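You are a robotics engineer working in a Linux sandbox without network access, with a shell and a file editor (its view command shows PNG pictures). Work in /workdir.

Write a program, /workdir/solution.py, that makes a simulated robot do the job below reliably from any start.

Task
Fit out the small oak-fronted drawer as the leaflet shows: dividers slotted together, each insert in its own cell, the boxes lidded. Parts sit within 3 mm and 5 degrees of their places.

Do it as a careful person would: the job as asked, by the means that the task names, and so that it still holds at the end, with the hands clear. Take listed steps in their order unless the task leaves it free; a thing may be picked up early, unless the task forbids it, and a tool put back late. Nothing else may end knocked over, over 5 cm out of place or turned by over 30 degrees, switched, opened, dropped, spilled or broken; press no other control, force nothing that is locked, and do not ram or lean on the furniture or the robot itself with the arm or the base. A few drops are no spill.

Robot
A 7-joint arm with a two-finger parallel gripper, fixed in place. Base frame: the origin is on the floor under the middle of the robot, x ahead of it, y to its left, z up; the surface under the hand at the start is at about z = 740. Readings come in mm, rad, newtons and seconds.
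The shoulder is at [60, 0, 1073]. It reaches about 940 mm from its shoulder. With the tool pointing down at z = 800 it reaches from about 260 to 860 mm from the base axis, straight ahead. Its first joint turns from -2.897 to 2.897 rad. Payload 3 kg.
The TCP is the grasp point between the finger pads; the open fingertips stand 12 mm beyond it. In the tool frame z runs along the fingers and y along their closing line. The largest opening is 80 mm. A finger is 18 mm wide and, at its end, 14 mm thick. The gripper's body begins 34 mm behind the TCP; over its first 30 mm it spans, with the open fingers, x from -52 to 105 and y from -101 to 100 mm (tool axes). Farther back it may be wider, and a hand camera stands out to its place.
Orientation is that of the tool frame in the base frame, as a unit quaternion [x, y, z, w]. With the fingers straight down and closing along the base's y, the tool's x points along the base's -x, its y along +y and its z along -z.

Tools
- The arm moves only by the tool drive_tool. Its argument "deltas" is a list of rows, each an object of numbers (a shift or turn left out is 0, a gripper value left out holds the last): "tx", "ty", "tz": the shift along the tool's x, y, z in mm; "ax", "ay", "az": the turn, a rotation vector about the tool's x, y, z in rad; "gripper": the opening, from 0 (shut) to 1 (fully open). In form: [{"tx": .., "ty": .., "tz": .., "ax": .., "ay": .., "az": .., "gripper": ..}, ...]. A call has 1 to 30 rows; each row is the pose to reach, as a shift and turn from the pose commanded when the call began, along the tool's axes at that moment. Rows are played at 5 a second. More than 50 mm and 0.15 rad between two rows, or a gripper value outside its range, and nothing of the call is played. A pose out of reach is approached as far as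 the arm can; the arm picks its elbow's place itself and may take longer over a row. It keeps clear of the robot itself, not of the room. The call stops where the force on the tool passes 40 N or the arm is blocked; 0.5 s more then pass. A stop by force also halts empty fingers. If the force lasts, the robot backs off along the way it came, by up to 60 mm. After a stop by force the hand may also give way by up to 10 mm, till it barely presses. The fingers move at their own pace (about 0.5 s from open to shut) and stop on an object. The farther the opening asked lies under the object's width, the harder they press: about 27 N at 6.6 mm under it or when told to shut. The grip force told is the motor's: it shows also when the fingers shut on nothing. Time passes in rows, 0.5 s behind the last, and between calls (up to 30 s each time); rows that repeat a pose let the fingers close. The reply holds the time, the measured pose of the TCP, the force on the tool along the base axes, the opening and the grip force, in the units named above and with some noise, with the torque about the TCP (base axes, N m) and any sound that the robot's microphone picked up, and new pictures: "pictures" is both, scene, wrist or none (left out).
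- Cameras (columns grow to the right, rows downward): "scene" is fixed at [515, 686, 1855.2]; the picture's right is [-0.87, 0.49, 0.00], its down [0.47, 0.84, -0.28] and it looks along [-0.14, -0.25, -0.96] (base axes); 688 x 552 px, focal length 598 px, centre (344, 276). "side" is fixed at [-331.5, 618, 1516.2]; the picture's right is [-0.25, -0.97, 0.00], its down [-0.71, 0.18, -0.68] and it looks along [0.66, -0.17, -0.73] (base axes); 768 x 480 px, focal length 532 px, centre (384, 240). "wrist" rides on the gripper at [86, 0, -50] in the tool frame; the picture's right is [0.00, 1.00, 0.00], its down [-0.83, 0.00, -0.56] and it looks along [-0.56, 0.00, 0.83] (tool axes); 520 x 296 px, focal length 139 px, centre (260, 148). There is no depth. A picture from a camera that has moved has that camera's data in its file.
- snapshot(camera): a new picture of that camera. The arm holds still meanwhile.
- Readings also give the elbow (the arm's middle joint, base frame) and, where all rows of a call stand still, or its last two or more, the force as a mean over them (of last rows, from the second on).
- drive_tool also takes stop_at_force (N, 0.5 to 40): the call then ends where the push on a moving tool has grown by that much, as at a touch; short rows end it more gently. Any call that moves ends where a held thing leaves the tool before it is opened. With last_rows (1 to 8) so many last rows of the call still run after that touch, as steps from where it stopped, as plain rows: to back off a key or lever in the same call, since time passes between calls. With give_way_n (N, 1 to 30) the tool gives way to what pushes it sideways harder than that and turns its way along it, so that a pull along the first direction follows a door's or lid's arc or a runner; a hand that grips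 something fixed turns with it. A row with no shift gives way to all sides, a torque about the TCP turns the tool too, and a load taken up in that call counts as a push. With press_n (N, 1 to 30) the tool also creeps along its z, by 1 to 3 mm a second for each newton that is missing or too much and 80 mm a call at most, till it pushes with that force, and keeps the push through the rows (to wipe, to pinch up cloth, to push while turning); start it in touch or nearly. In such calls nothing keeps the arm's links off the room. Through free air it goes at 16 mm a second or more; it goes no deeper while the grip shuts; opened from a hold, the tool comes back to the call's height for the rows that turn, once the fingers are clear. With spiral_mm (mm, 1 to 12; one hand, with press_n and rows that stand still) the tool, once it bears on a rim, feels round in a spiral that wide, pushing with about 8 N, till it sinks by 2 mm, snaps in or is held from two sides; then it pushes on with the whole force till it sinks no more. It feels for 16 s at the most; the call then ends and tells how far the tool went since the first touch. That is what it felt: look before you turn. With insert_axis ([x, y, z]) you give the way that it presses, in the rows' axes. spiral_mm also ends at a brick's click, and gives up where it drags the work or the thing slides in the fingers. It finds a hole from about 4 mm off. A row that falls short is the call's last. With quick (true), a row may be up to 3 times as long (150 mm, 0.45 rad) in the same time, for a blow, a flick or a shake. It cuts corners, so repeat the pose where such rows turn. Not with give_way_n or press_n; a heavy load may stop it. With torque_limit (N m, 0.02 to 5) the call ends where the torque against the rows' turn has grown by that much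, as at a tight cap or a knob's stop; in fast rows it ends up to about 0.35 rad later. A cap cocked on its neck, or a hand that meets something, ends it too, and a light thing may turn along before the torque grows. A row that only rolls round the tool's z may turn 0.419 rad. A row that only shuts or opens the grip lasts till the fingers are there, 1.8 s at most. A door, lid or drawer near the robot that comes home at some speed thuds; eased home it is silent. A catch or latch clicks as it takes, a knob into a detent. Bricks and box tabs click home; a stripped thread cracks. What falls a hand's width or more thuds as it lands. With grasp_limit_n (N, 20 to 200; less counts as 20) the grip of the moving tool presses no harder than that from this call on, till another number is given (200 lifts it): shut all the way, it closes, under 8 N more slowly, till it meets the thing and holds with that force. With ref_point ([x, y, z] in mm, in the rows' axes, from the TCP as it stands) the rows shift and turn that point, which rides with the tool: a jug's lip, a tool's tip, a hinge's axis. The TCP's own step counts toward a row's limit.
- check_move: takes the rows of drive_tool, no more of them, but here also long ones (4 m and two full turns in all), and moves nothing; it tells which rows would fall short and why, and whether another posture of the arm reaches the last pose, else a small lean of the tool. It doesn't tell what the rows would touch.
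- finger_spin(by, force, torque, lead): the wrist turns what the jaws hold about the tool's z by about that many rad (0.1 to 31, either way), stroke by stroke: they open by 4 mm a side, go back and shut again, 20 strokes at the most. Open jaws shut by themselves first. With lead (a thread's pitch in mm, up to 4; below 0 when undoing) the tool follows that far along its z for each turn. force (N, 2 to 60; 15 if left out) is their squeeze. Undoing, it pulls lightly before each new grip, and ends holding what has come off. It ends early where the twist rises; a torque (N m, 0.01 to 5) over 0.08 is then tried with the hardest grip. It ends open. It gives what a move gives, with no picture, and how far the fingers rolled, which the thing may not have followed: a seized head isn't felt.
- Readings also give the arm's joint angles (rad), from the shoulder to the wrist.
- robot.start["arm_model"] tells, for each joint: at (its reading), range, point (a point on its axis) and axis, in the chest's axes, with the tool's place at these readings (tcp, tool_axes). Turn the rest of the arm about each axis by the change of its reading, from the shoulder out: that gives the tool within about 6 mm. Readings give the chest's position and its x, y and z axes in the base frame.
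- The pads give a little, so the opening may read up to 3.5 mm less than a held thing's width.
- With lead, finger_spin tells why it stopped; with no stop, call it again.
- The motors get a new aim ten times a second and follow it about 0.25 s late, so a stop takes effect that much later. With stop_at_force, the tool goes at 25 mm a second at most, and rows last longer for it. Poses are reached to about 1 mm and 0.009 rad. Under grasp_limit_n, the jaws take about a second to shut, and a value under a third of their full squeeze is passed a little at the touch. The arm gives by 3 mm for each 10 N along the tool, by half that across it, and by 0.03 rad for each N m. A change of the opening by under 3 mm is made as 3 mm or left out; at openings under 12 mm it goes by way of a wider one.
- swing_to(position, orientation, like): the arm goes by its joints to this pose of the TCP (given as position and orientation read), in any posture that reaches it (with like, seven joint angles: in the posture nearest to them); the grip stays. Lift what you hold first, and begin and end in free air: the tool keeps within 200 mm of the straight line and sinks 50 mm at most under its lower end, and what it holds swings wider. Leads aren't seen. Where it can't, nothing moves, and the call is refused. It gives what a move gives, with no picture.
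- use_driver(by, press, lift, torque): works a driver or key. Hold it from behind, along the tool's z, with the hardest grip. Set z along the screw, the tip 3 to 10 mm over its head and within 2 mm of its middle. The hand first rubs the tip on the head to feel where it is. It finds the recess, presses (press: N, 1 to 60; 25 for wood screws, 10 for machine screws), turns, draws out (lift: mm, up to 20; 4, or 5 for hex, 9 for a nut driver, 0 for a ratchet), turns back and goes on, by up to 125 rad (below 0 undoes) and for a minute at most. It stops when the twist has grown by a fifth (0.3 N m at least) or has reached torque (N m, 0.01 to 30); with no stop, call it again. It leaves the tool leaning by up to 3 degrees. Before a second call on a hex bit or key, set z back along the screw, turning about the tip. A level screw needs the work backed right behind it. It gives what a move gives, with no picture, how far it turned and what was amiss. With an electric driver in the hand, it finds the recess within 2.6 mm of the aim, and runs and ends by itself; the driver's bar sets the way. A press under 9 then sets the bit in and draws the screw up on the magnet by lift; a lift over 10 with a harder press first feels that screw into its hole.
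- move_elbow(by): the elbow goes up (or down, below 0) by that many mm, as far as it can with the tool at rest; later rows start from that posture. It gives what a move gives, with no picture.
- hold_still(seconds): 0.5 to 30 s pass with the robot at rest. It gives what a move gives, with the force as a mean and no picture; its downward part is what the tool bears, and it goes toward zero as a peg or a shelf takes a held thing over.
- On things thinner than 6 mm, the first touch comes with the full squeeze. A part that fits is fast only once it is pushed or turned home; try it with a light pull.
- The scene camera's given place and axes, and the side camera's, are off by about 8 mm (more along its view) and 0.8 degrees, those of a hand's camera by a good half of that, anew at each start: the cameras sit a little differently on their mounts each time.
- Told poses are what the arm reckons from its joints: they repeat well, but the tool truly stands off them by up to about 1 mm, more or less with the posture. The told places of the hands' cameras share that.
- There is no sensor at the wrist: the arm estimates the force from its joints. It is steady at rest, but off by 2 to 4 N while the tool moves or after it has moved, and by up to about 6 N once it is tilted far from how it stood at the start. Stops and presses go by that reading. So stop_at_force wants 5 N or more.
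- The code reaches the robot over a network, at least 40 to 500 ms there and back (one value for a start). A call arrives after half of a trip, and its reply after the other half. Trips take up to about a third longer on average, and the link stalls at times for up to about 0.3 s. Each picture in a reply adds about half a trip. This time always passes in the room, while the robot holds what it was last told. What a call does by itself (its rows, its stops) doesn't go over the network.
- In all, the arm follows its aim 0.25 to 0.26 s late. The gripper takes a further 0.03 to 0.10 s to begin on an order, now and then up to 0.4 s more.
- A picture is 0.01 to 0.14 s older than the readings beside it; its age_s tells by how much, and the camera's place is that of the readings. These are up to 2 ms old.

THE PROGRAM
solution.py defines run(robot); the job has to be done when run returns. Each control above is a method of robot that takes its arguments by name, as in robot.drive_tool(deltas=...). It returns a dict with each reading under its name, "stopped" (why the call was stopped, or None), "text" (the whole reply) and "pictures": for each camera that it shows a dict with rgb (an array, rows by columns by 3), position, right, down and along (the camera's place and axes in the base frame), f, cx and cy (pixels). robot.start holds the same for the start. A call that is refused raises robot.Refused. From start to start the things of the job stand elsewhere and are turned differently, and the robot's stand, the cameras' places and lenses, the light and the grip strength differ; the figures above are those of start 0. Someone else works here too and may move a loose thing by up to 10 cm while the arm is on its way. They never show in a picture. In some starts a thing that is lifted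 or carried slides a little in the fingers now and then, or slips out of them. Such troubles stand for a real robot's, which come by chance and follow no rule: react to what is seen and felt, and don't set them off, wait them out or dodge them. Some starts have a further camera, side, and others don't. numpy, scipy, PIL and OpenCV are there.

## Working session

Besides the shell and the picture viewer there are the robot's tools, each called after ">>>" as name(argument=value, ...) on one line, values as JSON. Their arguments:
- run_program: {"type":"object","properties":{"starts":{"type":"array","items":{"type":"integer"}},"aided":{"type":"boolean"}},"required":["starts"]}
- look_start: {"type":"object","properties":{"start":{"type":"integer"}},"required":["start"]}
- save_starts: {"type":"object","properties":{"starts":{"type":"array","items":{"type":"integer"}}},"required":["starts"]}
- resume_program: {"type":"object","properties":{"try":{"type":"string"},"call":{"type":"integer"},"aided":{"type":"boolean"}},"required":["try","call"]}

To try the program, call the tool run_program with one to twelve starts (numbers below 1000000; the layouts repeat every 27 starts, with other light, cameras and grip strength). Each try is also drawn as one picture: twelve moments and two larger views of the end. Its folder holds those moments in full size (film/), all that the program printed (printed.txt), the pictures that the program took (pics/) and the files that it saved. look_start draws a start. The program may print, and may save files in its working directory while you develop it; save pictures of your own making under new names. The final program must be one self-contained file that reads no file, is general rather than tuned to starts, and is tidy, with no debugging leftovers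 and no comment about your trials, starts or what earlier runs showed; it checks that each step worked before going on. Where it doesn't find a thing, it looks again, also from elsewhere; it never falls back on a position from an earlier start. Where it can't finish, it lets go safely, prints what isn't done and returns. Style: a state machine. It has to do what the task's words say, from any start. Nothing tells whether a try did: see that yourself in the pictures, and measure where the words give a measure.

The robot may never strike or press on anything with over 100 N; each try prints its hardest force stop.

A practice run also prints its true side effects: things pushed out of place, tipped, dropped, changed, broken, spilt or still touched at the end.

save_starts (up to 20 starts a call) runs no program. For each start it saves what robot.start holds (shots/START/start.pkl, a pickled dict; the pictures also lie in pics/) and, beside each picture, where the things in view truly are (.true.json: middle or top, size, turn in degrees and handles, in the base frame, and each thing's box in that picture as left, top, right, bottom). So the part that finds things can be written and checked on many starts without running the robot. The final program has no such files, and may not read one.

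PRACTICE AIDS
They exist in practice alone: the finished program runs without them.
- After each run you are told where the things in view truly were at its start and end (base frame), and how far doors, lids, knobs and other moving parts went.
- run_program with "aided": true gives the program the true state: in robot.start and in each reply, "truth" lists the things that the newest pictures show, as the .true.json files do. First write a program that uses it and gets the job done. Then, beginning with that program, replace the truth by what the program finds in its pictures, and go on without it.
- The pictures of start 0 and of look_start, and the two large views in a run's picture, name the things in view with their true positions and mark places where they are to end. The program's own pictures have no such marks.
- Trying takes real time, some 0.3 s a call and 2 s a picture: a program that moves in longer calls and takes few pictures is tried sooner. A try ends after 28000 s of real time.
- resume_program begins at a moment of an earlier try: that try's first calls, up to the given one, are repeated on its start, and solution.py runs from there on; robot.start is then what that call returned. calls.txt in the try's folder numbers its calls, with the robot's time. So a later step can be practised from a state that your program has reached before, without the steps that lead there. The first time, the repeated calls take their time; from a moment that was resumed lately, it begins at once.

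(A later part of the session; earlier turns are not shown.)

```bash
cd /workdir && cat src/40_find.py src/10_geometry.py
```

```text
# ------------------------------------------------------------------ finding

# Ranges of lightness, log(red / green) and log(blue / green), each against the table's.
COLOURS = {
    "walnut": ((-1.4, -0.25), (0.01, 0.22), (-0.2, 0.16)),
    "hollow": ((-4.0, -0.9), (0.0, 0.6), (-0.5, 0.16)),
    "cherry": ((-4.0, 0.1), (0.28, 2.0), (-2.0, 0.2)),
    "black": ((-2.0, -0.4), (-0.25, -0.04), (0.11, 0.35)),
    "steel": ((-4.0, 1.0), (-0.25, -0.03), (0.11, 0.35)),
    "paper": ((-0.3, 1.0), (-0.25, -0.02), (0.06, 0.35)),
    "brass": ((-1.5, 1.0), (-0.2, 0.4), (-2.0, -0.2)),
    "pine": ((-0.15, 1.0), (-0.18, 0.1), (-0.25, 0.08)),
}


def tones(logs):
    return np.stack([logs.mean(-1), logs[..., 0] - logs[..., 1], logs[..., 2] - logs[..., 1]], -1)


def logs_at(view, points):
    return view.sample(view.project(points)[0][:, None], view.logs)[:, 0]


def table_colour(view, scene):
    """The table's colour in a view, taken from around the drawer (the first body of the scene)."""
    if view.table_colour is None:
        grid = np.stack(np.meshgrid(np.arange(-480, 560, 15), np.arange(-170, 400, 15), [0]), -1).reshape(-1, 3)
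        points = place(scene[0].pose, grid)
        points = points[view.sees(points, scene)]
        nearest = np.argsort(np.linalg.norm(points - view.pose[:3, 3], axis=1))[:900]
        found = tones(logs_at(view, points[nearest])) if len(points) else np.zeros((1, 3))
        view.table_colour = np.median(found[found[:, 0] >= np.percentile(found[:, 0], 30)], 0)
    return view.table_colour


def shows(colour, logs, table):
    """How well pixels agree with a colour, from 0 to 1."""
    found = tones(logs) - table
    excess = (found - np.clip(found, *np.transpose(COLOURS[colour]))) / (0.12, 0.03, 0.04)
    return np.exp(-0.5 * (excess ** 2).sum(-1))


def colour_match(body, views, scene):
    """How well the pictures show the body's colours where it is believed to be, from 0 to 1."""
    others = [body] + [other for other in scene if other is not body]
    shares = []
    for colour, spots in body.shape.spots.items():
        lit = (spots[:, 3:] @ body.pose[2, :3] > 0.6) | ~spots[:, 3:].any(1)
        points, matches = place(body.pose, spots[lit, :3]), []
        for view in views:
            seen = points[view.sees(points, others)]
            if len(seen):
                matches.extend(shows(colour, logs_at(view, seen), table_colour(view, scene)))
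        shares += [(np.sum(matches) + 0.25) / (len(matches) + 0.5)] if lit.any() else []
    return float(np.mean(shares or 0.5)) if body.shape.spots else 1.0


def edge_map(logs):
    """An image's edges, as complex numbers of twice the direction across them."""
    slope = (cv2.Scharr(logs, -1, 1, 0) + 1j * cv2.Scharr(logs, -1, 0, 1)) / 16
    tensor = (slope ** 2).mean(2)
    return tensor / (np.abs(tensor) + 0.15 ** 2)


def edge_field(views, scene, grid):
    """The pictures' edges laid onto a level grid."""
    total, weights = 0, 0
    for view in views:
        coarse = grid[1::3, 1::3]
        points = coarse.reshape(-1, 3)
        weight = view.sees(points, scene) * (300 / np.linalg.norm(points - view.pose[:3, 3], axis=1)) ** 3
        weight = cv2.resize(weight.reshape(coarse.shape[:2]), grid.shape[1::-1])
        total = total + weight * edge_map(view.sample(view.project(grid)[0], view.logs))
        weights = weights + weight
    return total / (weights + 0.05 * weights.max() + 1e-9)


def candidates(shape, views, scene, centre, radius, foot, cell, count):
    """The poses at which the shape's outline fits the pictures best, within radius of a centre."""
    outline = shape.edges[(np.abs(shape.edges[:, 2] - shape.level) < 0.1) & (np.abs(shape.edges[:, 5]) < 0.1)]
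    size = np.linalg.norm(outline[:, :2], axis=1).max()
    ticks = np.arange(-radius - size, radius + size, cell)
    grid = np.stack(np.meshgrid(centre[0] + ticks, centre[1] + ticks, [foot + shape.level]), -1)[:, :, 0]
    field = edge_field(views, scene, grid)
    planes = [cv2.GaussianBlur(part.astype(np.float32), (0, 0), 0.6) for part in (field.real, field.imag)]
    half = int(size / cell) + 2
    yaws = np.arange(0, shape.period, np.degrees(1.2 * cell / size)) if shape.period else np.zeros(1)
    top, top_yaw = np.full(field.shape, -1.0, np.float32), np.zeros(field.shape)
    for yaw in yaws[yaws < 180]:
        turned = turn("z", yaw)
        column, row = (place(turned, outline[:, :3])[:, :2] / cell + half + 0.5).astype(int).T
        along = place(turned, outline[:, 3:6]) @ (1, 1j, 0)
        kernel = np.zeros((2 * half + 1,) * 2, complex)
        np.add.at(kernel, (row, column), -along ** 2 * outline[:, 9] / outline[:, 9].sum())
        score = sum(cv2.filter2D(plane, -1, part.astype(np.float32), borderType=cv2.BORDER_CONSTANT)
                    for plane, part in zip(planes, (kernel.real, kernel.imag)))
        top_yaw[score > top] = yaw
        top = np.maximum(top, score)
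    peaks = np.argwhere((top >= cv2.dilate(top, np.ones((3, 3)))) & (top > 0.05))
    peaks = peaks[np.argsort(-top[tuple(peaks.T)])[:count]]
    return [flat(*grid[row, column, :2], foot, top_yaw[row, column] + flip)
            for row, column in peaks for flip in ((0, 180) if shape.period > 180 else (0,))]


def likeness(body, views, scene, reach=1.5):
    """How well the pictures bear out the body, by its edges and its colours."""
    seen = [Edges(view, body, scene).measure(reach) for view in views]
    return support(seen) * colour_match(body, views, scene)


def refine(body, views, scene, sigma=ON_TABLE, reaches=(4, 2.5, 1.5), loose=True):
    """Fits a body's pose, letting each camera be off a little. Returns its likeness."""
    told = [view.pose for view in views]
    slack = [Freedom([view], view.slack) for view in views if loose]
    seen = fit(views, [body], [Freedom([body], sigma)] + slack, scene, reaches)
    score = support(seen) * colour_match(body, views, scene)
    for view, pose in zip(views, told):
        view.pose = pose
    return score


def overlaps(a, b):
    """Whether two bodies would take up the same room, or one would pass for a wall of the drawer."""
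    least = 4 if DRAWER in (a.shape, b.shape) else -2
    for one, other in ((a, b), (b, a)):
        for points, limit in ((one.shape.hull[::3], least), (one.shape.boxes.reshape(-1, 3, 2).mean(2), least + 4)):
            if box_distance(place(inverse(other.pose) @ one.pose, points), other.shape.boxes).min() < limit:
                return True
    return False


def find(shape, views, scene, centre, radius, wanted=1, foot=TABLE, cell=3.0, count=60, enough=0.45):
    """Up to `wanted` bodies of a shape that stand near a centre, clear of the scene, the best first."""
    twins = [other for other in scene if other.shape.level == shape.level]
    sideways = (0, -3.5, 3.5) if "divider" in shape.kind else (0,)  # a thin outline may match by one side alone
    ranked = []
    for pose in candidates(shape, views, scene, centre, radius, foot, cell, count):
        guesses = [Body(shape, pose @ shift(y=y)) for y in sideways]
        if not any(overlaps(guesses[0], other) for other in twins):
            for body in guesses:
                body.score = likeness(body, views, scene, reach=3)
            ranked.append(max(guesses, key=lambda body: body.score))
    ranked.sort(key=lambda body: -body.score)
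    for body in ranked[:4 + 4 * wanted]:
        body.score = refine(body, views, scene)
    found = []
    for body in sorted(ranked[:4 + 4 * wanted], key=lambda body: -body.score):
        if body.score > enough and not any(overlaps(body, other) for other in [*scene, *found]):
            found.append(body)
    return found[:wanted]


def both_ways(pose):
    return pose, pose @ turn("z", 180)


def oak_match(drawer_pose, view):
    """How dark and red the top of the drawer's front looks. It tells the front from the back."""
    top = place(drawer_pose, [(x, OAK_MIDDLE, OAK_TOP) for x in range(-140, 141, 20)])
    return np.median(tones(logs_at(view, top)) @ (-1, 3, 0))


def find_mount(views, drawer_pose):
    """The worst view's support, the camera's pose on its mount and the drawer's pose, by views from all round."""
    def attempt(ahead):
        mount, body = shift(z=ahead), Body(DRAWER, drawer_pose)
        for view in views:
            view.pose = view.told @ mount
        for reaches, slack in (((12, 8, 6, 4, 3), []), ((4, 2.5, 1.5, 1.5), views)):
            free = Freedom(views, MOUNT_SLACK)
            seen = fit(views, [body], [free, Freedom([body], ON_TABLE)]
                       + [Freedom([view], CAMERA_SLACK) for view in slack], reaches=reaches)
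            mount = mount @ from_step(free.step * free.sigma)
        return min(support([edges]) for edges in seen), mount, body.pose

    return best(map(attempt, (0, -8, 8, -16, 16)))


def best_fit(shape, views, scene, guesses, sigma):
    """The score and the pose of the best fit of a shape from any of the guessed poses."""
    def attempt(guess):
        body = Body(shape, guess)
        edges = support(fit(views, [body], [Freedom([body], sigma, shift(*shape.middle))], scene))
        return (edges + 0.2) * (colour_match(body, views, scene) + 0.2) / 1.44, body.pose

    return best(map(attempt, guesses))


def either_way_up(shape, views, scene, guesses):
    """As best_fit, for a part that may lie in any way and may look much the same upside down."""
    pose = best_fit(shape, views, scene, guesses, FITTED)[1]
    return best_fit(shape, views, scene, shape.flips(pose), FITTED)


def mouth_lightness(cup, views, scene):
    """How light a toppled cup looks at the end that is taken for its mouth. The true one is the darker."""
    points = place(cup.pose, [(x, y, cup.shape.level) for x in (-12, 0, 12) for y in (-12, 0, 12)])
    found = [np.median(logs_at(view, points)) - table_colour(view, scene)[0]
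             for view in views if view.sees(points, [cup, *scene]).all()]
    return np.mean(found or -1.1)


class Traces:
    """What a view shows of things that are not in the scene: their edges, and where a shape's colours are."""

    def __init__(self, view, scene, shape):
        self.view, known = view, np.zeros(view.rgb.shape[:2], np.uint8)
        for body in scene:
            edges = Edges(view, body, scene)
            ends = edges.found[:, None] + 5 * edges.along[:, None] * [[-1], [1]]
            cv2.polylines(known, list(ends.round().astype(np.int32)), False, 1, 3)
        pixels = np.stack(np.meshgrid(*map(np.arange, known.shape[::-1])), -1).reshape(-1, 2)
        rays = place(view.pose, 200 * np.c_[(pixels - view.centre) / view.focal, np.ones(len(pixels))])
        clear = view.sees(rays).reshape(known.shape)
        self.edges = edge_map(view.logs) * clear * (known == 0)
        colours = [shows(colour, view.logs, table_colour(view, scene)) for colour in shape.spots]
        self.colours = np.where(clear, np.max(colours, 0), 0.5).astype(np.float32)

    def rate(self, edges, spots, poses, blur):
        """For each pose, how much of the edges lies near the view's, and how many spots have the right colour."""
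        view, poses = self.view, (inverse(self.view.pose) @ poses).astype(np.float32)
        field = cv2.GaussianBlur(np.dstack([self.edges.real, self.edges.imag]).astype(np.float32), (0, 0), blur)
        field = field.view(np.complex64)[..., 0] * np.float32(np.hypot(1, blur))
        field /= np.maximum(np.abs(field), 1)

        def look_up(image, points):
            x, y, z = (poses[:, :3, :3] @ points.T.astype(np.float32) + poses[:, :3, 3:]).transpose(1, 0, 2)
            rays = (x + 1j * y) / np.maximum(z, 20)
            column = np.clip(rays.real * view.focal + view.centre[0] + 0.5, 0, image.shape[1] - 1).astype(int)
            row = np.clip(rays.imag * view.focal + view.centre[1] + 0.5, 0, image.shape[0] - 1).astype(int)
            return image[row, column], rays

        across, rays = look_up(field, edges[:, :3])
        x, y, z = (poses[:, :3, :3] @ edges[:, 3:6].T.astype(np.float32)).transpose(1, 0, 2)
        along = (x + 1j * y - rays * z) ** 2
        agreement = -(across * along.conj()).real / (np.abs(along) + 0.05)
        return agreement.mean(1), look_up(self.colours, spots)[0].mean(1)


def tumbled(shape, views, scene, lost, radius):
    """Likely poses of a part that has fallen from a pose, and may lie any way up within about a radius."""
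    random, middle = np.random.default_rng(0), shape.middle
    traces = [Traces(view, scene, shape) for view in views]
    edges = shape.edges[random.choice(len(shape.edges), 60, p=shape.edges[:, 9] / shape.edges[:, 9].sum())]
    edges[:, :3] -= middle
    spots = random.permutation(np.vstack(list(shape.spots.values())))[:16, :3] - middle
    hull = corners(shape.boxes) - middle
    size = np.hypot(np.roll(np.abs(hull).max(0), 1), np.roll(np.abs(hull).max(0), 2))

    def scattered(poses, count, shifts, angles):
        poses = np.repeat(poses, count, 0)
        steps = random.normal(size=(len(poses), 6)) * random.uniform(0, 1.6, (len(poses), 1))
        poses[:, :3, 3] += steps[:, :3] * shifts
        poses[:, :3, :3] = poses[:, :3, :3] @ Rotation.from_euler("xyz", steps[:, 3:] * angles).as_matrix()
        return poses

    def feet(poses):
        return (poses[:, 2, :3] @ hull.T).min(1) + poses[:, 2, 3]

    def rated(poses, blur):
        def part(poses):
            lines, colours = np.mean([trace.rate(edges, spots, poses, blur) for trace in traces], 0)
            return lines * (colours + 0.3) - np.maximum(TABLE - 3 - feet(poses), 0) / 100

        return np.concatenate([part(poses[k:k + 20000]) for k in range(0, len(poses), 20000)])

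    start = flat(*place(lost, middle), heading(lost[:3, 0]))
    poses = scattered(start[None], 200000, (radius, radius, 0), np.minimum(1600 / size ** 1.8, 1.5) * (1, 0.8, 1.6))
    poses[:, 2, 3] += TABLE + np.maximum(random.uniform(-30, 90, len(poses)), 0) - feet(poses)
    scores = rated(poses, 4)
    for keep, blur, step in ((500, 4, 7), (300, 3, 5), (200, 2, 4), (150, 1.5, 3), (100, 1, 2), (100, 1, 1)):
        brood = scattered(poses[np.argsort(-scores)[:keep]], 60, step, 1.5 * step / size)
        marks = rated(brood, blur).reshape(keep, -1)
        poses, scores = brood.reshape(keep, -1, 4, 4)[np.arange(keep), marks.argmax(1)], marks.max(1)
    found = []
    for pose in poses[np.argsort(-scores)]:
        if all(gap_to(pose, other) > 12 for other in found):
            found.append(pose)
    flips = [turn(axis, angle) for axis, angle in zip("xxxyy", (90, 180, 270, 90, 270))]
    found = found[:8] + [pose @ flip for pose in found[:2] for flip in flips]
    return [pose @ shift(*-middle) for pose in found]


# Ways in which a part can move between two fingers: along them, downward, and round their closing line.
SLIDES = np.array(list(itertools.product(np.arange(-5, 5.1, 0.25), [0], np.arange(-9, 2.1, 0.5),
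                                         [0], np.arange(-0.1, 0.101, 0.005), [0])))


def grip_pivot(held):
    """The grasp point in a held part's frame, with y along the closing line and z up."""
    tcp = inverse(held)
    return flat(*tcp[:3, 3], heading(tcp[:3, 1]) - 90)


def pose_in_hand(shape, held, views, twirl):
    """A part's pose in the tool frame by views: near `held`, unless it has clearly slid or turned."""
    views, pivot = [view.from_hand() for view in views], grip_pivot(held)
    size = np.linalg.norm(SLIDES * (1, 0, 1, 0, 100, 0), axis=1)
    doubt = 0.02 * np.minimum(size, 1) ** 2 + size / 1000

    def attempt(slide):
        body = Body(shape, held @ pivot @ shift(*slide) @ inverse(pivot))
        for _ in range(2):
            seen = fit(views, [body], [Freedom([body], (0.2, 0.7, 0.2, 0.005, 0.002, twirl), pivot)])
            votes = sum(edges.votes(body.pose @ pivot, SLIDES) for edges in seen)
            worth = votes / (sum(len(edges.points) for edges in seen) + 1) - doubt
            body.pose = body.pose @ pivot @ from_step(SLIDES[worth.argmax()]) @ inverse(pivot)
        seen = fit(views, [body], [Freedom([body], (0.3, 0.5, 0.3, 0.004, 0.002, twirl), pivot)], reaches=(2, 1.5))
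        return support(seen) - 0.06 * any(slide), body.pose

    score, pose = attempt((0, 0, 0))
    if score < 0.6:
        score, pose = best([(score, pose), *map(attempt, ((0, 0, -9), (0, 0, -18), (-6, 0, 0), (6, 0, 0)))])
    dbg("in hand", len(views), score, to_step(inverse(held @ pivot) @ pose @ pivot) * MRAD)  #DEV
    show("hand", views[-1], [Edges(views[-1], Body(shape, pose), []).measure(1.5)])  #DEV
    return pose


def divider_in_hand(kind, held, view, doubt=0.0):
    """A divider's pose in the tool frame as if it were level, and how far it has tipped there (rad).

    Its width under the camera tells the tip. The brink of its end or notch tells a slide of up to `doubt` mm.
    """
    body, view, pivot = Body(divider_shape(kind, spacing=1.3), held), view.from_hand(), grip_pivot(held)
    seen = fit([view], [body], [Freedom([body], (0, 0.4, 0, 0.002, 0.04, 0.004), pivot)], reaches=(3, 2.5, 2, 1.5))
    step = to_step(inverse(held @ pivot) @ body.pose @ pivot)
    eye = place(inverse(held), view.pose[:3, 3])[0]
    brink = Body(Shape(kind, 0, 0), held @ pivot @ from_step(step * (0, 1, 0, 1, 0, 1)) @ inverse(pivot))
    if kind == "long divider":
        x, z, bright = np.sign(eye) * (PITCH + GROOVE), DIVIDER_HEIGHT, np.sign(eye)
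    else:
        x, z, bright = np.sign(eye) * SHORT_END, DIVIDER_HEIGHT - 3 if abs(eye) < SHORT_END else 3, 0
    brink.shape.line((x, -3, z), (x, 3, z), (bright, 0, 0), least=8)
    slides = np.outer(np.linspace(-doubt, doubt, 81), (1, 0, 0, 0, 0, 0))
    worth = Edges(view, brink, []).votes(brink.pose, slides) - np.abs(slides[:, 0]) * 0.3
    dbg("in hand", worth.max(), slides[worth.argmax(), 0], step * MRAD)  #DEV
    show("hand", view, seen + [Edges(view, Body(brink.shape, brink.pose @ from_step(slides[worth.argmax()])), []).measure(1)])  #DEV
    return brink.pose @ from_step(slides[worth.argmax()]), to_step(inverse(held) @ body.pose)[4]
import copy
import itertools
from typing import NamedTuple

import cv2
import numpy as np
from numpy.linalg import inv as inverse
from scipy.spatial.transform import Rotation

TABLE = 740.0
from devlog import dbg, show, dump, MRAD  #DEV


# ----------------------------------------------------------------- geometry

def frame(position=(0, 0, 0), rotation=None):
    pose = np.eye(4)
    pose[:3, 3] = position
    if rotation is not None:
        pose[:3, :3] = rotation
    return pose


def shift(x=0.0, y=0.0, z=0.0):
    return frame((x, y, z))


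def turn(axis, degrees):
    return frame(rotation=Rotation.from_euler(axis, degrees, degrees=True).as_matrix())


def flat(x, y, z, yaw):
    return shift(x, y, z) @ turn("z", yaw)


def place(pose, points):
    return np.asarray(points, float) @ pose[:3, :3].T + pose[:3, 3]


def from_step(step):
    """Pose of a shift (mm) and a rotation vector (rad)."""
    return frame(step[:3], Rotation.from_rotvec(step[3:]).as_matrix())


def to_step(pose):
    return np.r_[pose[:3, 3], Rotation.from_matrix(pose[:3, :3]).as_rotvec()]


def heading(vector):
    return float(np.degrees(np.arctan2(vector[1], vector[0])))


def lean(pose):
    """Angle between a pose's z axis and the vertical, in degrees."""
    return float(np.degrees(np.arccos(np.clip(pose[2, 2], -1, 1))))


def gap_to(a, b):
    return float(np.linalg.norm(a[:3, 3] - b[:3, 3]))


def best(results):
    """Of tuples that begin with a score, the one with the highest."""
    return max(results, key=lambda result: result[0])


def corners(boxes):
    """The corners of boxes (rows x0, x1, y0, y1, z0, z1)."""
    return np.array([point for box in boxes for point in itertools.product(*box.reshape(3, 2))])


def grown(boxes, margin):
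    return boxes + np.multiply.outer(margin, (-1, 1) * 3)


def box_distance(points, boxes):
    """Signed distance of each point to the nearest box."""
    out = np.maximum(boxes[:, 0::2] - points[:, None], points[:, None] - boxes[:, 1::2])
    return (np.linalg.norm(np.maximum(out, 0), axis=2) + np.minimum(out.max(2), 0)).min(1)


def hidden(eye, points, boxes):
    """Which points are hidden from the eye by any of the boxes."""
    ray = eye - points
    ray = np.where(np.abs(ray) < 1e-9, 1e-9, ray)[:, None]
    a = (boxes[:, 0::2] + 0.15 - points[:, None]) / ray
    b = (boxes[:, 1::2] - 0.15 - points[:, None]) / ray
    enter, leave = np.minimum(a, b).max(2), np.maximum(a, b).min(2)
    return ((leave > np.maximum(enter, 0)) & (enter < 1)).any(1)
```

```bash
cd /workdir && cat src/50_arm.py src/60_plan.py
```

```text
# ---------------------------------------------------------------------- arm

SHOULDER = np.array([60.0, 0.0, 1073.0])
STEP_KEYS = ("tx", "ty", "tz", "ax", "ay", "az")


def hand_pose(point, yaw, tilt=0.0):
    """Fingers down at a point. The camera looks toward yaw; tilt leans the fingers that way."""
    return flat(*point, yaw) @ turn("y", 180 - tilt)


def hand_yaw(pose):
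    """The hand's yaw, unwrapped to where the last joint has it."""
    low = heading(pose[:3, 3] - SHOULDER) - 135
    return (heading(pose[:3, 1]) - 90 - low) % 360 + low


def way_out(pose):
    """The steepest way up from a pose along which the pads slide past what is between them."""
    up = (0, 0, 1) - pose[2, 1] * pose[:3, 1]
    return up / np.linalg.norm(up)


def wrist_turn(pose):
    """How far the last joint is turned from where the camera looks away from the shoulder, in degrees."""
    reaching_out = lean(pose) < 128 and pose[:2, 2] @ (pose[:3, 3] - SHOULDER)[:2] > 0
    return (heading(place(inverse(pose), SHOULDER - (0, 0, 1500 * reaching_out))) + 135) % 360 - 135


def reach_margin(pose):
    """How many mm or degrees the arm has to spare at a pose, with its elbow up. Below 0 it falls short."""
    x, y, z = place(inverse(pose), SHOULDER)
    stretch = np.hypot(np.hypot(x, y) - 88, z + 207)
    hub = (place(pose, (0, 0, -207)) - SHOULDER)[:2]
    away = np.linalg.norm(hub)
    outward = pose[:2, 2] @ hub / away
    return min(715 - stretch, away - 255, wrist_turn(pose) + 105, 200 - wrist_turn(pose), 4 * (lean(pose) - 105),
               200 * (0.75 + outward), away / 4 - 10 - 2 * heading((-pose[2, 2], outward)))


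def between(a, b, step=40.0):
    """Poses from a (left out) to b, turning the way that the last joint allows."""
    yaws = hand_yaw(a), hand_yaw(b)
    tips = [to_step(turn("z", -yaw) @ pose @ turn("y", 180))[3:] for yaw, pose in zip(yaws, (a, b))]
    angle = abs(np.radians(yaws[1] - yaws[0])) + np.linalg.norm(tips[1] - tips[0])
    count = int(np.ceil(max(gap_to(a, b) / step, angle / 0.13, 1)))
    return [flat(*(a[:3, 3] * (1 - k) + b[:3, 3] * k), yaws[0] * (1 - k) + yaws[1] * k)
            @ from_step(np.r_[0, 0, 0, tips[0] * (1 - k) + tips[1] * k]) @ turn("y", 180)
            for k in np.arange(1, count + 1) / count]


def mismatch(a, b):
    """How far two poses are apart, in mm and hundredths of a rad."""
    return float(np.linalg.norm(to_step(inverse(a) @ b) * (1, 1, 1, 100, 100, 100)))


class Arm:
    """The robot's tools in terms of poses in the base frame."""

    def __init__(self, robot):
        self.robot = robot
        self.mount = None  # from the wrist camera's told pose to its true one, once that is known
        self.camera_samples = []
        self.read(robot.start)
        self.aim = self.pose  # the pose last commanded, from which rows are reckoned
        self.aim_samples = 1  # how many readings bear it out

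    def read(self, reply):
        self.reply = reply
        self.pose = frame(reply["position"], Rotation.from_quat(reply["orientation"]).as_matrix())
        self.gap = reply["finger_gap"]
        self.force = np.array(reply["contact_force"], float)
        self.stopped = reply["stopped"]

    def play(self, poses, opening=None, **options):
        """Plays poses as rows. False if the call was stopped or fell short."""
        for first in range(0, len(poses), 30):
            part = poses[first:first + 30]
            rows = [dict(zip(STEP_KEYS, map(float, to_step(inverse(self.aim) @ pose)))) for pose in part]
            if opening is not None:
                for row in rows:
                    row["gripper"] = float(np.clip(opening / 80, 0, 1))
            self.read(self.robot.drive_tool(deltas=rows, **options))
            if self.stopped or "press_n" in options or mismatch(self.pose, part[-1]) > 8:
                self.aim, self.aim_samples = self.pose, 1
                return False
            self.aim = part[-1]
        return True

    def move(self, *targets, step=40.0, **options):
        """Goes through free air to each target in a straight line. False if the last was not reached."""
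        poses = [self.aim]
        for target in targets:
            poses += between(poses[-1], target, step)
        if not self.play(poses[1:] + poses[-1:], **options):
            return False
        self.aim_samples = min(self.aim_samples + 1, 7)
        self.aim = self.aim @ from_step(to_step(inverse(self.aim) @ self.pose) / self.aim_samples)
        return True

    def raise_elbow(self):
        """Brings the elbow back over the line from the shoulder to the wrist, where it has drifted off."""
        hub = place(self.pose, (0, 0, -207)) - SHOULDER
        aside = place(turn("z", -heading(hub)), np.subtract(self.reply["elbow"], SHOULDER))[1]
        if abs(aside) > 90:
            self.read(self.robot.move_elbow(by=80))
            dbg("elbow", aside, place(turn("z", -heading(hub)), np.subtract(self.reply["elbow"], SHOULDER))[1], self.reply["joint angles"])  #DEV

    def grip(self, opening):
        self.play([self.aim] * 3, opening=opening)

    def view(self, camera="wrist"):
        """A view of the newest picture, or of a new one."""
        if camera not in self.reply["pictures"]:
            self.reply = dict(self.reply, pictures=self.robot.snapshot(camera=camera)["pictures"])
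        picture = self.reply["pictures"][camera]
        if camera != "wrist":
            return View(picture)
        view = View(picture, self.mount)
        self.camera_samples.append(to_step(inverse(self.pose) @ view.told))
        view.hand_in_camera = inverse(from_step(np.mean(self.camera_samples, 0)) @ inverse(view.told) @ view.pose)
        view.riders = [(np.eye(4), grown(hand_boxes(self.gap)[:7], [2] * 6 + [0]))]
        return view


# ----------------------------------------------------------------- planning

CARRY_HEIGHT = TABLE + 112  # of the lowest point: above the oak front and the cups
TILTS = (0, -10, 10, -20, 20, -30, 30, -38, 38, -46, -60)
SIDE_TILTS = (-60, 60, -70, 70, -80, 80, -90, 90)  # for a part that has toppled
SLANTED = shift(y=-29) @ turn("x", 27) @ shift(y=29)  # on an edge of its foot, from where a part falls upright


class Slot:
    """Where a part belongs, in the drawer's frame."""

    def __init__(self, kind, x, y, yaw=0, foot=FLOOR):
        self.kind, self.pose, self.part, self.tries = kind, flat(x, y, foot, yaw), None, 0

    def __str__(self):
        return f"{self.kind} at ({self.pose[0, 3]:.0f}, {self.pose[1, 3]:.0f})"


def leaflet_steps():
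    """The leaflet's steps, in their order."""
    def cell(column, row):
        return (column - 1.5) * PITCH, (row - 1) * PITCH

    boxes = [cell(2, 0), cell(3, 1), cell(1, 1)]
    return ([Slot("long divider", 0, y) for y in (-PITCH / 2, PITCH / 2)]
            + [Slot("short divider", x, 0, 90) for x in (PITCH, 0, -PITCH)]
            + [Slot("box", *xy) for xy in boxes]
            + [Slot("lid", *xy, foot=FLOOR + 50) for xy in boxes]
            + [Slot("stand", *cell(0, 0)), Slot("block", *cell(1, 2)), Slot("block", *cell(2, 2))]
            + [Slot("cup", *cell(0, 2)), Slot("cup", *cell(3, 2))])


class Grip(NamedTuple):
    height: float  # of the grasp point over the part's foot
    width: float
    yaw_step: float
    offset: float = 0.0  # toward the camera, which then sees a divider's end or notch
    aside: float = 0.0  # along the closing line, to pinch a wall
    roll: float = 0.0  # of the open fingers against the part, which tips up as they shut
    hinge: float = 0.0  # the height about which it tips
    leeway: float = 0.0  # how far off its middle the part may be held to reach it
    drop: float = 3.0  # the most that it may be let go above its seat; below 0 the grip is not for seating it
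    face: float = 0.0  # 90 or -90 for a divider that lies on that face, and is taken by its edges
    tilts: tuple = TILTS

    def hand(self, yaw, tilt, nearer, shut=False):
        """The hand in the part's frame."""
        height = self.height + 12 * np.cos(np.radians(tilt)) + 9 * np.sin(np.radians(abs(tilt))) - 12
        base = shift(z=DIVIDER_HEIGHT / 2 * (self.face != 0)) @ turn("x", self.face) @ turn("z", yaw)
        return (base @ shift(0, self.aside, self.hinge) @ turn("x", 0 if shut else -self.roll)
                @ hand_pose((-self.offset - nearer, 0, height - abs(nearer) / 4 - self.hinge), 0, tilt))

    def opening(self, side):
        """The opening that leaves so much room on each side of the part."""
        return self.width + 2 * (side + (self.height - self.hinge) * abs(np.sin(np.radians(self.roll))))


def divider_grips(offset, end, drop):
    offsets = (offset, -45, 45, -75, 75, -end, end)
    return ([Grip(37 if roll else 33, 6, 180, x, roll=roll, drop=drop if x == offset else -1)
             for x in offsets for roll in (0, -14, 14, -26, 26)]
            + [Grip(10, DIVIDER_HEIGHT, 180, x, face=face, drop=-1) for x in offsets for face in (-90, 90)])


def grip_table(eye):
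    """The grips for each kind.

    A divider is seated so that the camera, at x = eye on the hand, sees its end, and a cup so that it sees its side.
    """
    offset = float(np.clip(SHORT_END - 5 - eye, 2, 22))
    grips = {"long divider": divider_grips(offset, 116, 27), "short divider": divider_grips(offset, 88, 21),
             "box": [Grip(54, 58, 90, leeway=16)] + [Grip(52, 3.5, 90, aside=27.25 * side, roll=roll * side, hinge=52)
                                                     for side in (-1, 1) for roll in (0, 12, 24)],
             "lid": [Grip(26, 16, 15)], "block": [Grip(60, 14, 15)], "stand": [Grip(60, 15, 15)],
             "cup": [Grip(73, 58, 15, tilts=(0, -10, 10, -20, 20, 30, 38)),
                     Grip(75, 58, 15, leeway=4, drop=-1, tilts=(*TILTS, 46, 50))]}
    for kind, height in (("box", 45), ("block", 62), ("stand", 52), ("cup", 72)):
        grips[kind].append(grips[kind][0]._replace(height=height, leeway=0, drop=-1, tilts=SIDE_TILTS))
    return grips


DRAG = Grip(15, 0, 90)  # shut fingers on a divider that lies flat
# Where a divider can be laid flat on the oak front: along it, or across one of its corners (x and yaw).
RESTS = [(0, 0)] + [(side * x, side * yaw) for x, yaw in ((50, 0), (90, 0), (152, 35), (152, 60)) for side in (-1, 1)]


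class Plan(NamedTuple):
    part: Body
    grip: Grip
    take: np.ndarray  # the open hand in the part's frame
    hold: np.ndarray  # and the shut hand
    opening: float
    twist: float  # of the part against its goal, by its symmetry
    cost: float
    spot: np.ndarray = None  # where to set the part down, if it cannot go to its seat at once


def clearance(hand, gap, points, limit=30.0):
    """How far the hand stays from the table and from points of other things, up to a limit."""
    boxes = hand_boxes(gap)
    local = place(inverse(hand), points)
    local = local[(np.abs(local - (30, 0, -139)) < np.add((85, 104, 151), limit)).all(1)]
    room = box_distance(local, boxes).min() if len(local) else limit
    return min(room, limit, place(hand, corners(boxes))[:, 2].min() - TABLE + 4)


def hull_of(bodies):
    return np.vstack([np.zeros((0, 3))] + [place(body.pose, body.shape.hull) for body in bodies])


def approach_room(hand, gap, points):
    """The clearance along the way in to a pose."""
    return min(clearance(shift(*way * way_out(hand)) @ hand, gap, points, 14.0) for way in (0, 15, 35, 70, 115))


def least_drop(hand, grip, points, most):
    """How far above a pose the hand has to stop to keep clear as it lets go. None if that is too far."""
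    return next((drop for drop in np.arange(0, most + 0.1, 1.5)
                 if approach_room(shift(z=drop) @ hand, grip.width + 8, points) >= 1.5), None)


def strain(hand):
    """A cost that grows toward the limits of the arm, and is infinite beyond them."""
    margin = min(reach_margin(hand), reach_margin(shift(*100 * way_out(hand)) @ hand))
    return np.inf if margin < 0 else max(30 - margin, 0) / 4 + abs(wrist_turn(hand) - 40) / 100


def free_spots(part, others, homes):
    """Free places in easy reach and off the dividers' rack, the nearest first.

    They lie between places where things stand or have stood, and so on the table.
    """
    standing = np.vstack([hull_of([part, *others]), *(pose[:3, 3] for pose in homes.values())])
    outline = cv2.convexHull(standing[standing[:, 2] < TABLE + 10, :2].astype(np.float32))
    taken = [others[0].pose] + [pose for kind, pose in homes.items() if "divider" in kind]
    around, spots = hull_of(others)[:, :2], []
    for step in itertools.product(np.arange(-600, 601, 30.0), repeat=2):
        point = part.pose[:2, 3] + step
        spot = flat(*point, TABLE, heading(part.pose[:3, 0]))
        if (np.hypot(*step) > 60 and 400 < np.linalg.norm(point - SHOULDER[:2]) < 780
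                and cv2.pointPolygonTest(outline, point.tolist(), False) > 0
                and all(gap_to(pose, spot) > 210 for pose in taken)
                and np.linalg.norm(around - point, axis=1).min() > 56):
            spots.append(spot)
    return sorted(spots, key=lambda spot: gap_to(spot, part.pose))


def look_poses(point, distance, yaws, tilts):
    """Hand poses in reach from which the wrist camera looks at a point."""
    for tilt, yaw in itertools.product(tilts, yaws):
        hand = hand_pose(point, heading(point - SHOULDER) + yaw, tilt) @ shift(-86, 0, 50)
        hand = hand @ shift(0.56 * distance, 0, -0.83 * distance)
        if reach_margin(hand) > 10:
            yield hand


def without(scene, *bodies):
    return [body for body in scene if body not in bodies]


def cheapest(plans):
    return min(filter(None, plans), key=lambda plan: plan.cost, default=None)


class Planner:
    """Chooses which part to take next, how to hold it, and where to set it."""

    def __init__(self, eye):
        self.grips = grip_table(eye)
        self.barred = []  # hand poses at which a grasp has failed: taken only for want of better ones
        self.beyond = []  # hand poses that the arm has fallen short of
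        self.homes = {}  # for each kind, the last place on the table or in the rack that a part was taken from

    def grasps(self, part, seating):
        """Ways to hold a part, as (cost, grip, open hand, shut hand), the cheapest first."""
        options = []
        for grip in [grip for grip in self.grips[part.kind] if grip.drop >= 0 or not seating]:
            for yaw, tilt in itertools.product(np.arange(0, 360, grip.yaw_step), grip.tilts):
                for nearer in {0, grip.leeway * np.sign(tilt)}:
                    take = grip.hand(yaw, tilt, nearer)
                    hand = part.pose @ take
                    if hand[2, 2] > -0.25 or any(mismatch(hand, other) < 45 for other in self.beyond):
                        continue
                    tried = sum(gap_to(hand, other) < 6 and np.allclose(hand[:3, :3], other[:3, :3], atol=0.1)
                                for other in self.barred)
                    oddness = (abs(tilt) + abs(grip.roll) + abs(nearer) + 2 * abs(grip.aside) + abs(grip.offset) / 4
                               + max(125 - lean(hand), 0) * 2 + max(-tilt, 0) * (grip.offset != 0)) / 8
                    oddness += abs(hand[2, 1]) * 30 * (grip.yaw_step < 90)
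                    options.append((strain(hand) + oddness + 5 * tried, grip, take, grip.hand(yaw, tilt, nearer, True)))
        return sorted((option for option in options if option[0] < np.inf), key=lambda option: option[0])

    def takes(self, part, around, seating):
        """For each grasp in turn its cost, and a plan to take the part with it if there is room for that."""
        own = hull_of([part])
        for cost, grip, take, hold in self.grasps(part, seating):
            room, opening = max((min(approach_room(part.pose @ take, grip.opening(side), around),
                                     approach_room(part.pose @ take, grip.opening(side), own) + 6,
                                     side + 3), grip.opening(side)) for side in (11, 6, 4))
            fits = room >= 1.5 and box_distance(place(inverse(hold), part.shape.hull), hand_boxes(80)[6:]).min() >= 0
            yield cost, fits and Plan(part, grip, take, hold, opening, 0, cost + (14 - room) / 2.5 + 3 * max(4 - room, 0))

    def moves(self, part, goals, scene, seating=False):
        """For each goal that it can be set at, the best way to take a part there, clear of the scene."""
        around = hull_of(without(scene, part))
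        for goal, takes in zip(goals, itertools.tee(self.takes(part, around, seating), len(goals))):
            plan, limit = None, np.inf
            for least, take in takes:
                if least >= limit:
                    break
                for twist in part.shape.twists if take and take.cost < limit else ():
                    hand = goal @ turn("z", twist) @ take.hold
                    cost = take.cost + strain(hand) + max(140 - lean(hand), 0) / 4
                    drop = least_drop(hand, take.grip, around, take.grip.drop * seating) if cost < limit else None
                    if drop is not None and cost + drop / 3 < limit:
                        limit = cost + drop / 3
                        plan = take._replace(twist=twist, cost=limit, spot=None if seating else goal)
            if plan:
                yield plan

    def move(self, part, goal, scene, seating=True):
        return next(self.moves(part, [goal], scene, seating), None)

    def righting(self, part, scene):
        """A way to stand a toppled part up on a free spot. None if there is none."""
        spots = free_spots(part, without(scene, part), self.homes)[:40:2] if part.toppled else []
        goals = [spot @ turn("z", yaw) @ SLANTED for spot in spots for yaw in range(0, 360, 60)]
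        return cheapest(itertools.islice(self.moves(part, goals, scene), 10))

    def racking(self, divider, goal, scene):
        """A way to get a fallen divider into its rack, or else flat onto the oak front. None if there is none.

        There its top edge juts out, so that a finger can get under it.
        """
        others, home = without(scene, divider), self.homes[divider.kind]
        rests = [scene[0].pose @ flat(x, OAK_MIDDLE - 4, OAK_TOP + 3, yaw) @ shift(y=DIVIDER_HEIGHT / 2) @ turn("x", 90)
                 for x, yaw in RESTS]
        options = []
        for plan in self.moves(divider, [home, *rests], others):
            if plan.spot is home:
                return plan
            laid = Body(divider.shape, plan.spot)
            after = self.move(laid, goal, others) or self.move(laid, home, others, seating=False)
            if after:
                askew = abs(plan.spot[:3, 0] @ scene[0].pose[:3, 1])
                options.append(plan._replace(cost=plan.cost + after.cost + 10 * (after.spot is not None) + askew))
        return cheapest(options)

    def dragging(self, divider, goal, scene):
        """A way to drag a divider over the table, aside and then along, to where it can be taken. None if none."""
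        others = without(scene, divider)
        around, level = hull_of(others), turn("z", heading(divider.pose[:3, 0]))
        middle = shift(*divider.middle) @ level
        drags = itertools.product((45, -45, 75, -75, 105, -105), (0, 12, -12)) if middle[2, 3] < TABLE + 8 else ()
        for along, across in drags:
            steps = [shift(*place(level, (x, across, 0))) for x in np.linspace(0, along, 4)]
            if any(box_distance(place(inverse(step @ divider.pose), around), divider.shape.boxes).min() < 1
                   for step in steps[1:]):
                continue
            hands = [middle @ DRAG.hand(yaw, tilt, 0) for yaw in range(0, 360, 90) for tilt in (-12, 12)]
            hands = [hand for hand in hands if all(strain(pose) < np.inf and approach_room(pose, 0, around) > 4
                                                   for pose in [hand] + [step @ hand for step in steps])]
            if hands and self.racking(Body(divider.shape, steps[-1] @ divider.pose), goal, others):
                take = inverse(divider.pose) @ min(hands, key=strain)
                return Plan(divider, DRAG, take, take, 0, 0, 0, steps[-1] @ divider.pose)
        return None

    def way(self, part, goal, scene):
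        """A way to take a part straight to its goal or, if it has fallen, to where that is easier."""
        plan = self.move(part, goal, scene)
        if plan or not part.fallen:
            return plan
        return self.racking(part, goal, scene) if "divider" in part.kind else self.righting(part, scene)

    def aside(self, part, wanted, goal, scene, ignored=()):
        """A way to set a part down elsewhere, after which there is a way for the wanted part. None if there is none."""
        others = without(scene, part)
        spots = ([self.homes[part.kind]] if part.fallen else []) + free_spots(part, others, self.homes)[:25]
        for plan in self.moves(part, spots, others):
            moved = Body(part.shape, plan.spot)
            if self.way(moved if part is wanted else wanted, goal, [*without(others, *ignored), moved]):
                return plan
        return None

    def clearings(self, wanted, goal, loose, scene):
        """Ways to get a part to a better place, or one of its neighbours out of its way."""
        divider = "divider" in wanted.kind
        yield self.dragging(wanted, goal, scene) if divider else self.aside(wanted, wanted, goal, scene)
        near = [body for body in without(loose, wanted)
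                if "divider" not in body.kind and gap_to(body.pose, wanted.pose) < 240]
        near.sort(key=lambda body: gap_to(body.pose, wanted.pose))
        for group in [[body] for body in near] + [near] * (len(near) > 1):
            if self.way(wanted, goal, without(scene, *group)):
                yield from (self.aside(body, wanted, goal, scene, group) for body in group)

    def step(self, kind, goal, loose, scene):
        """The next move toward a goal, if any. A fallen part comes first, as it may be in the way."""
        parts = [body for body in loose if body.kind == kind]
        parts = [part for part in parts if part.fallen] or parts
        plans = [plan._replace(cost=plan.cost + gap_to(plan.part.pose, goal) / 500)
                 for plan in (self.way(part, goal, scene) for part in parts) if plan]
        clearings = (plan for part in parts for plan in self.clearings(part, goal, loose, scene) if plan)
        return cheapest(plans) or next(clearings, None)
```

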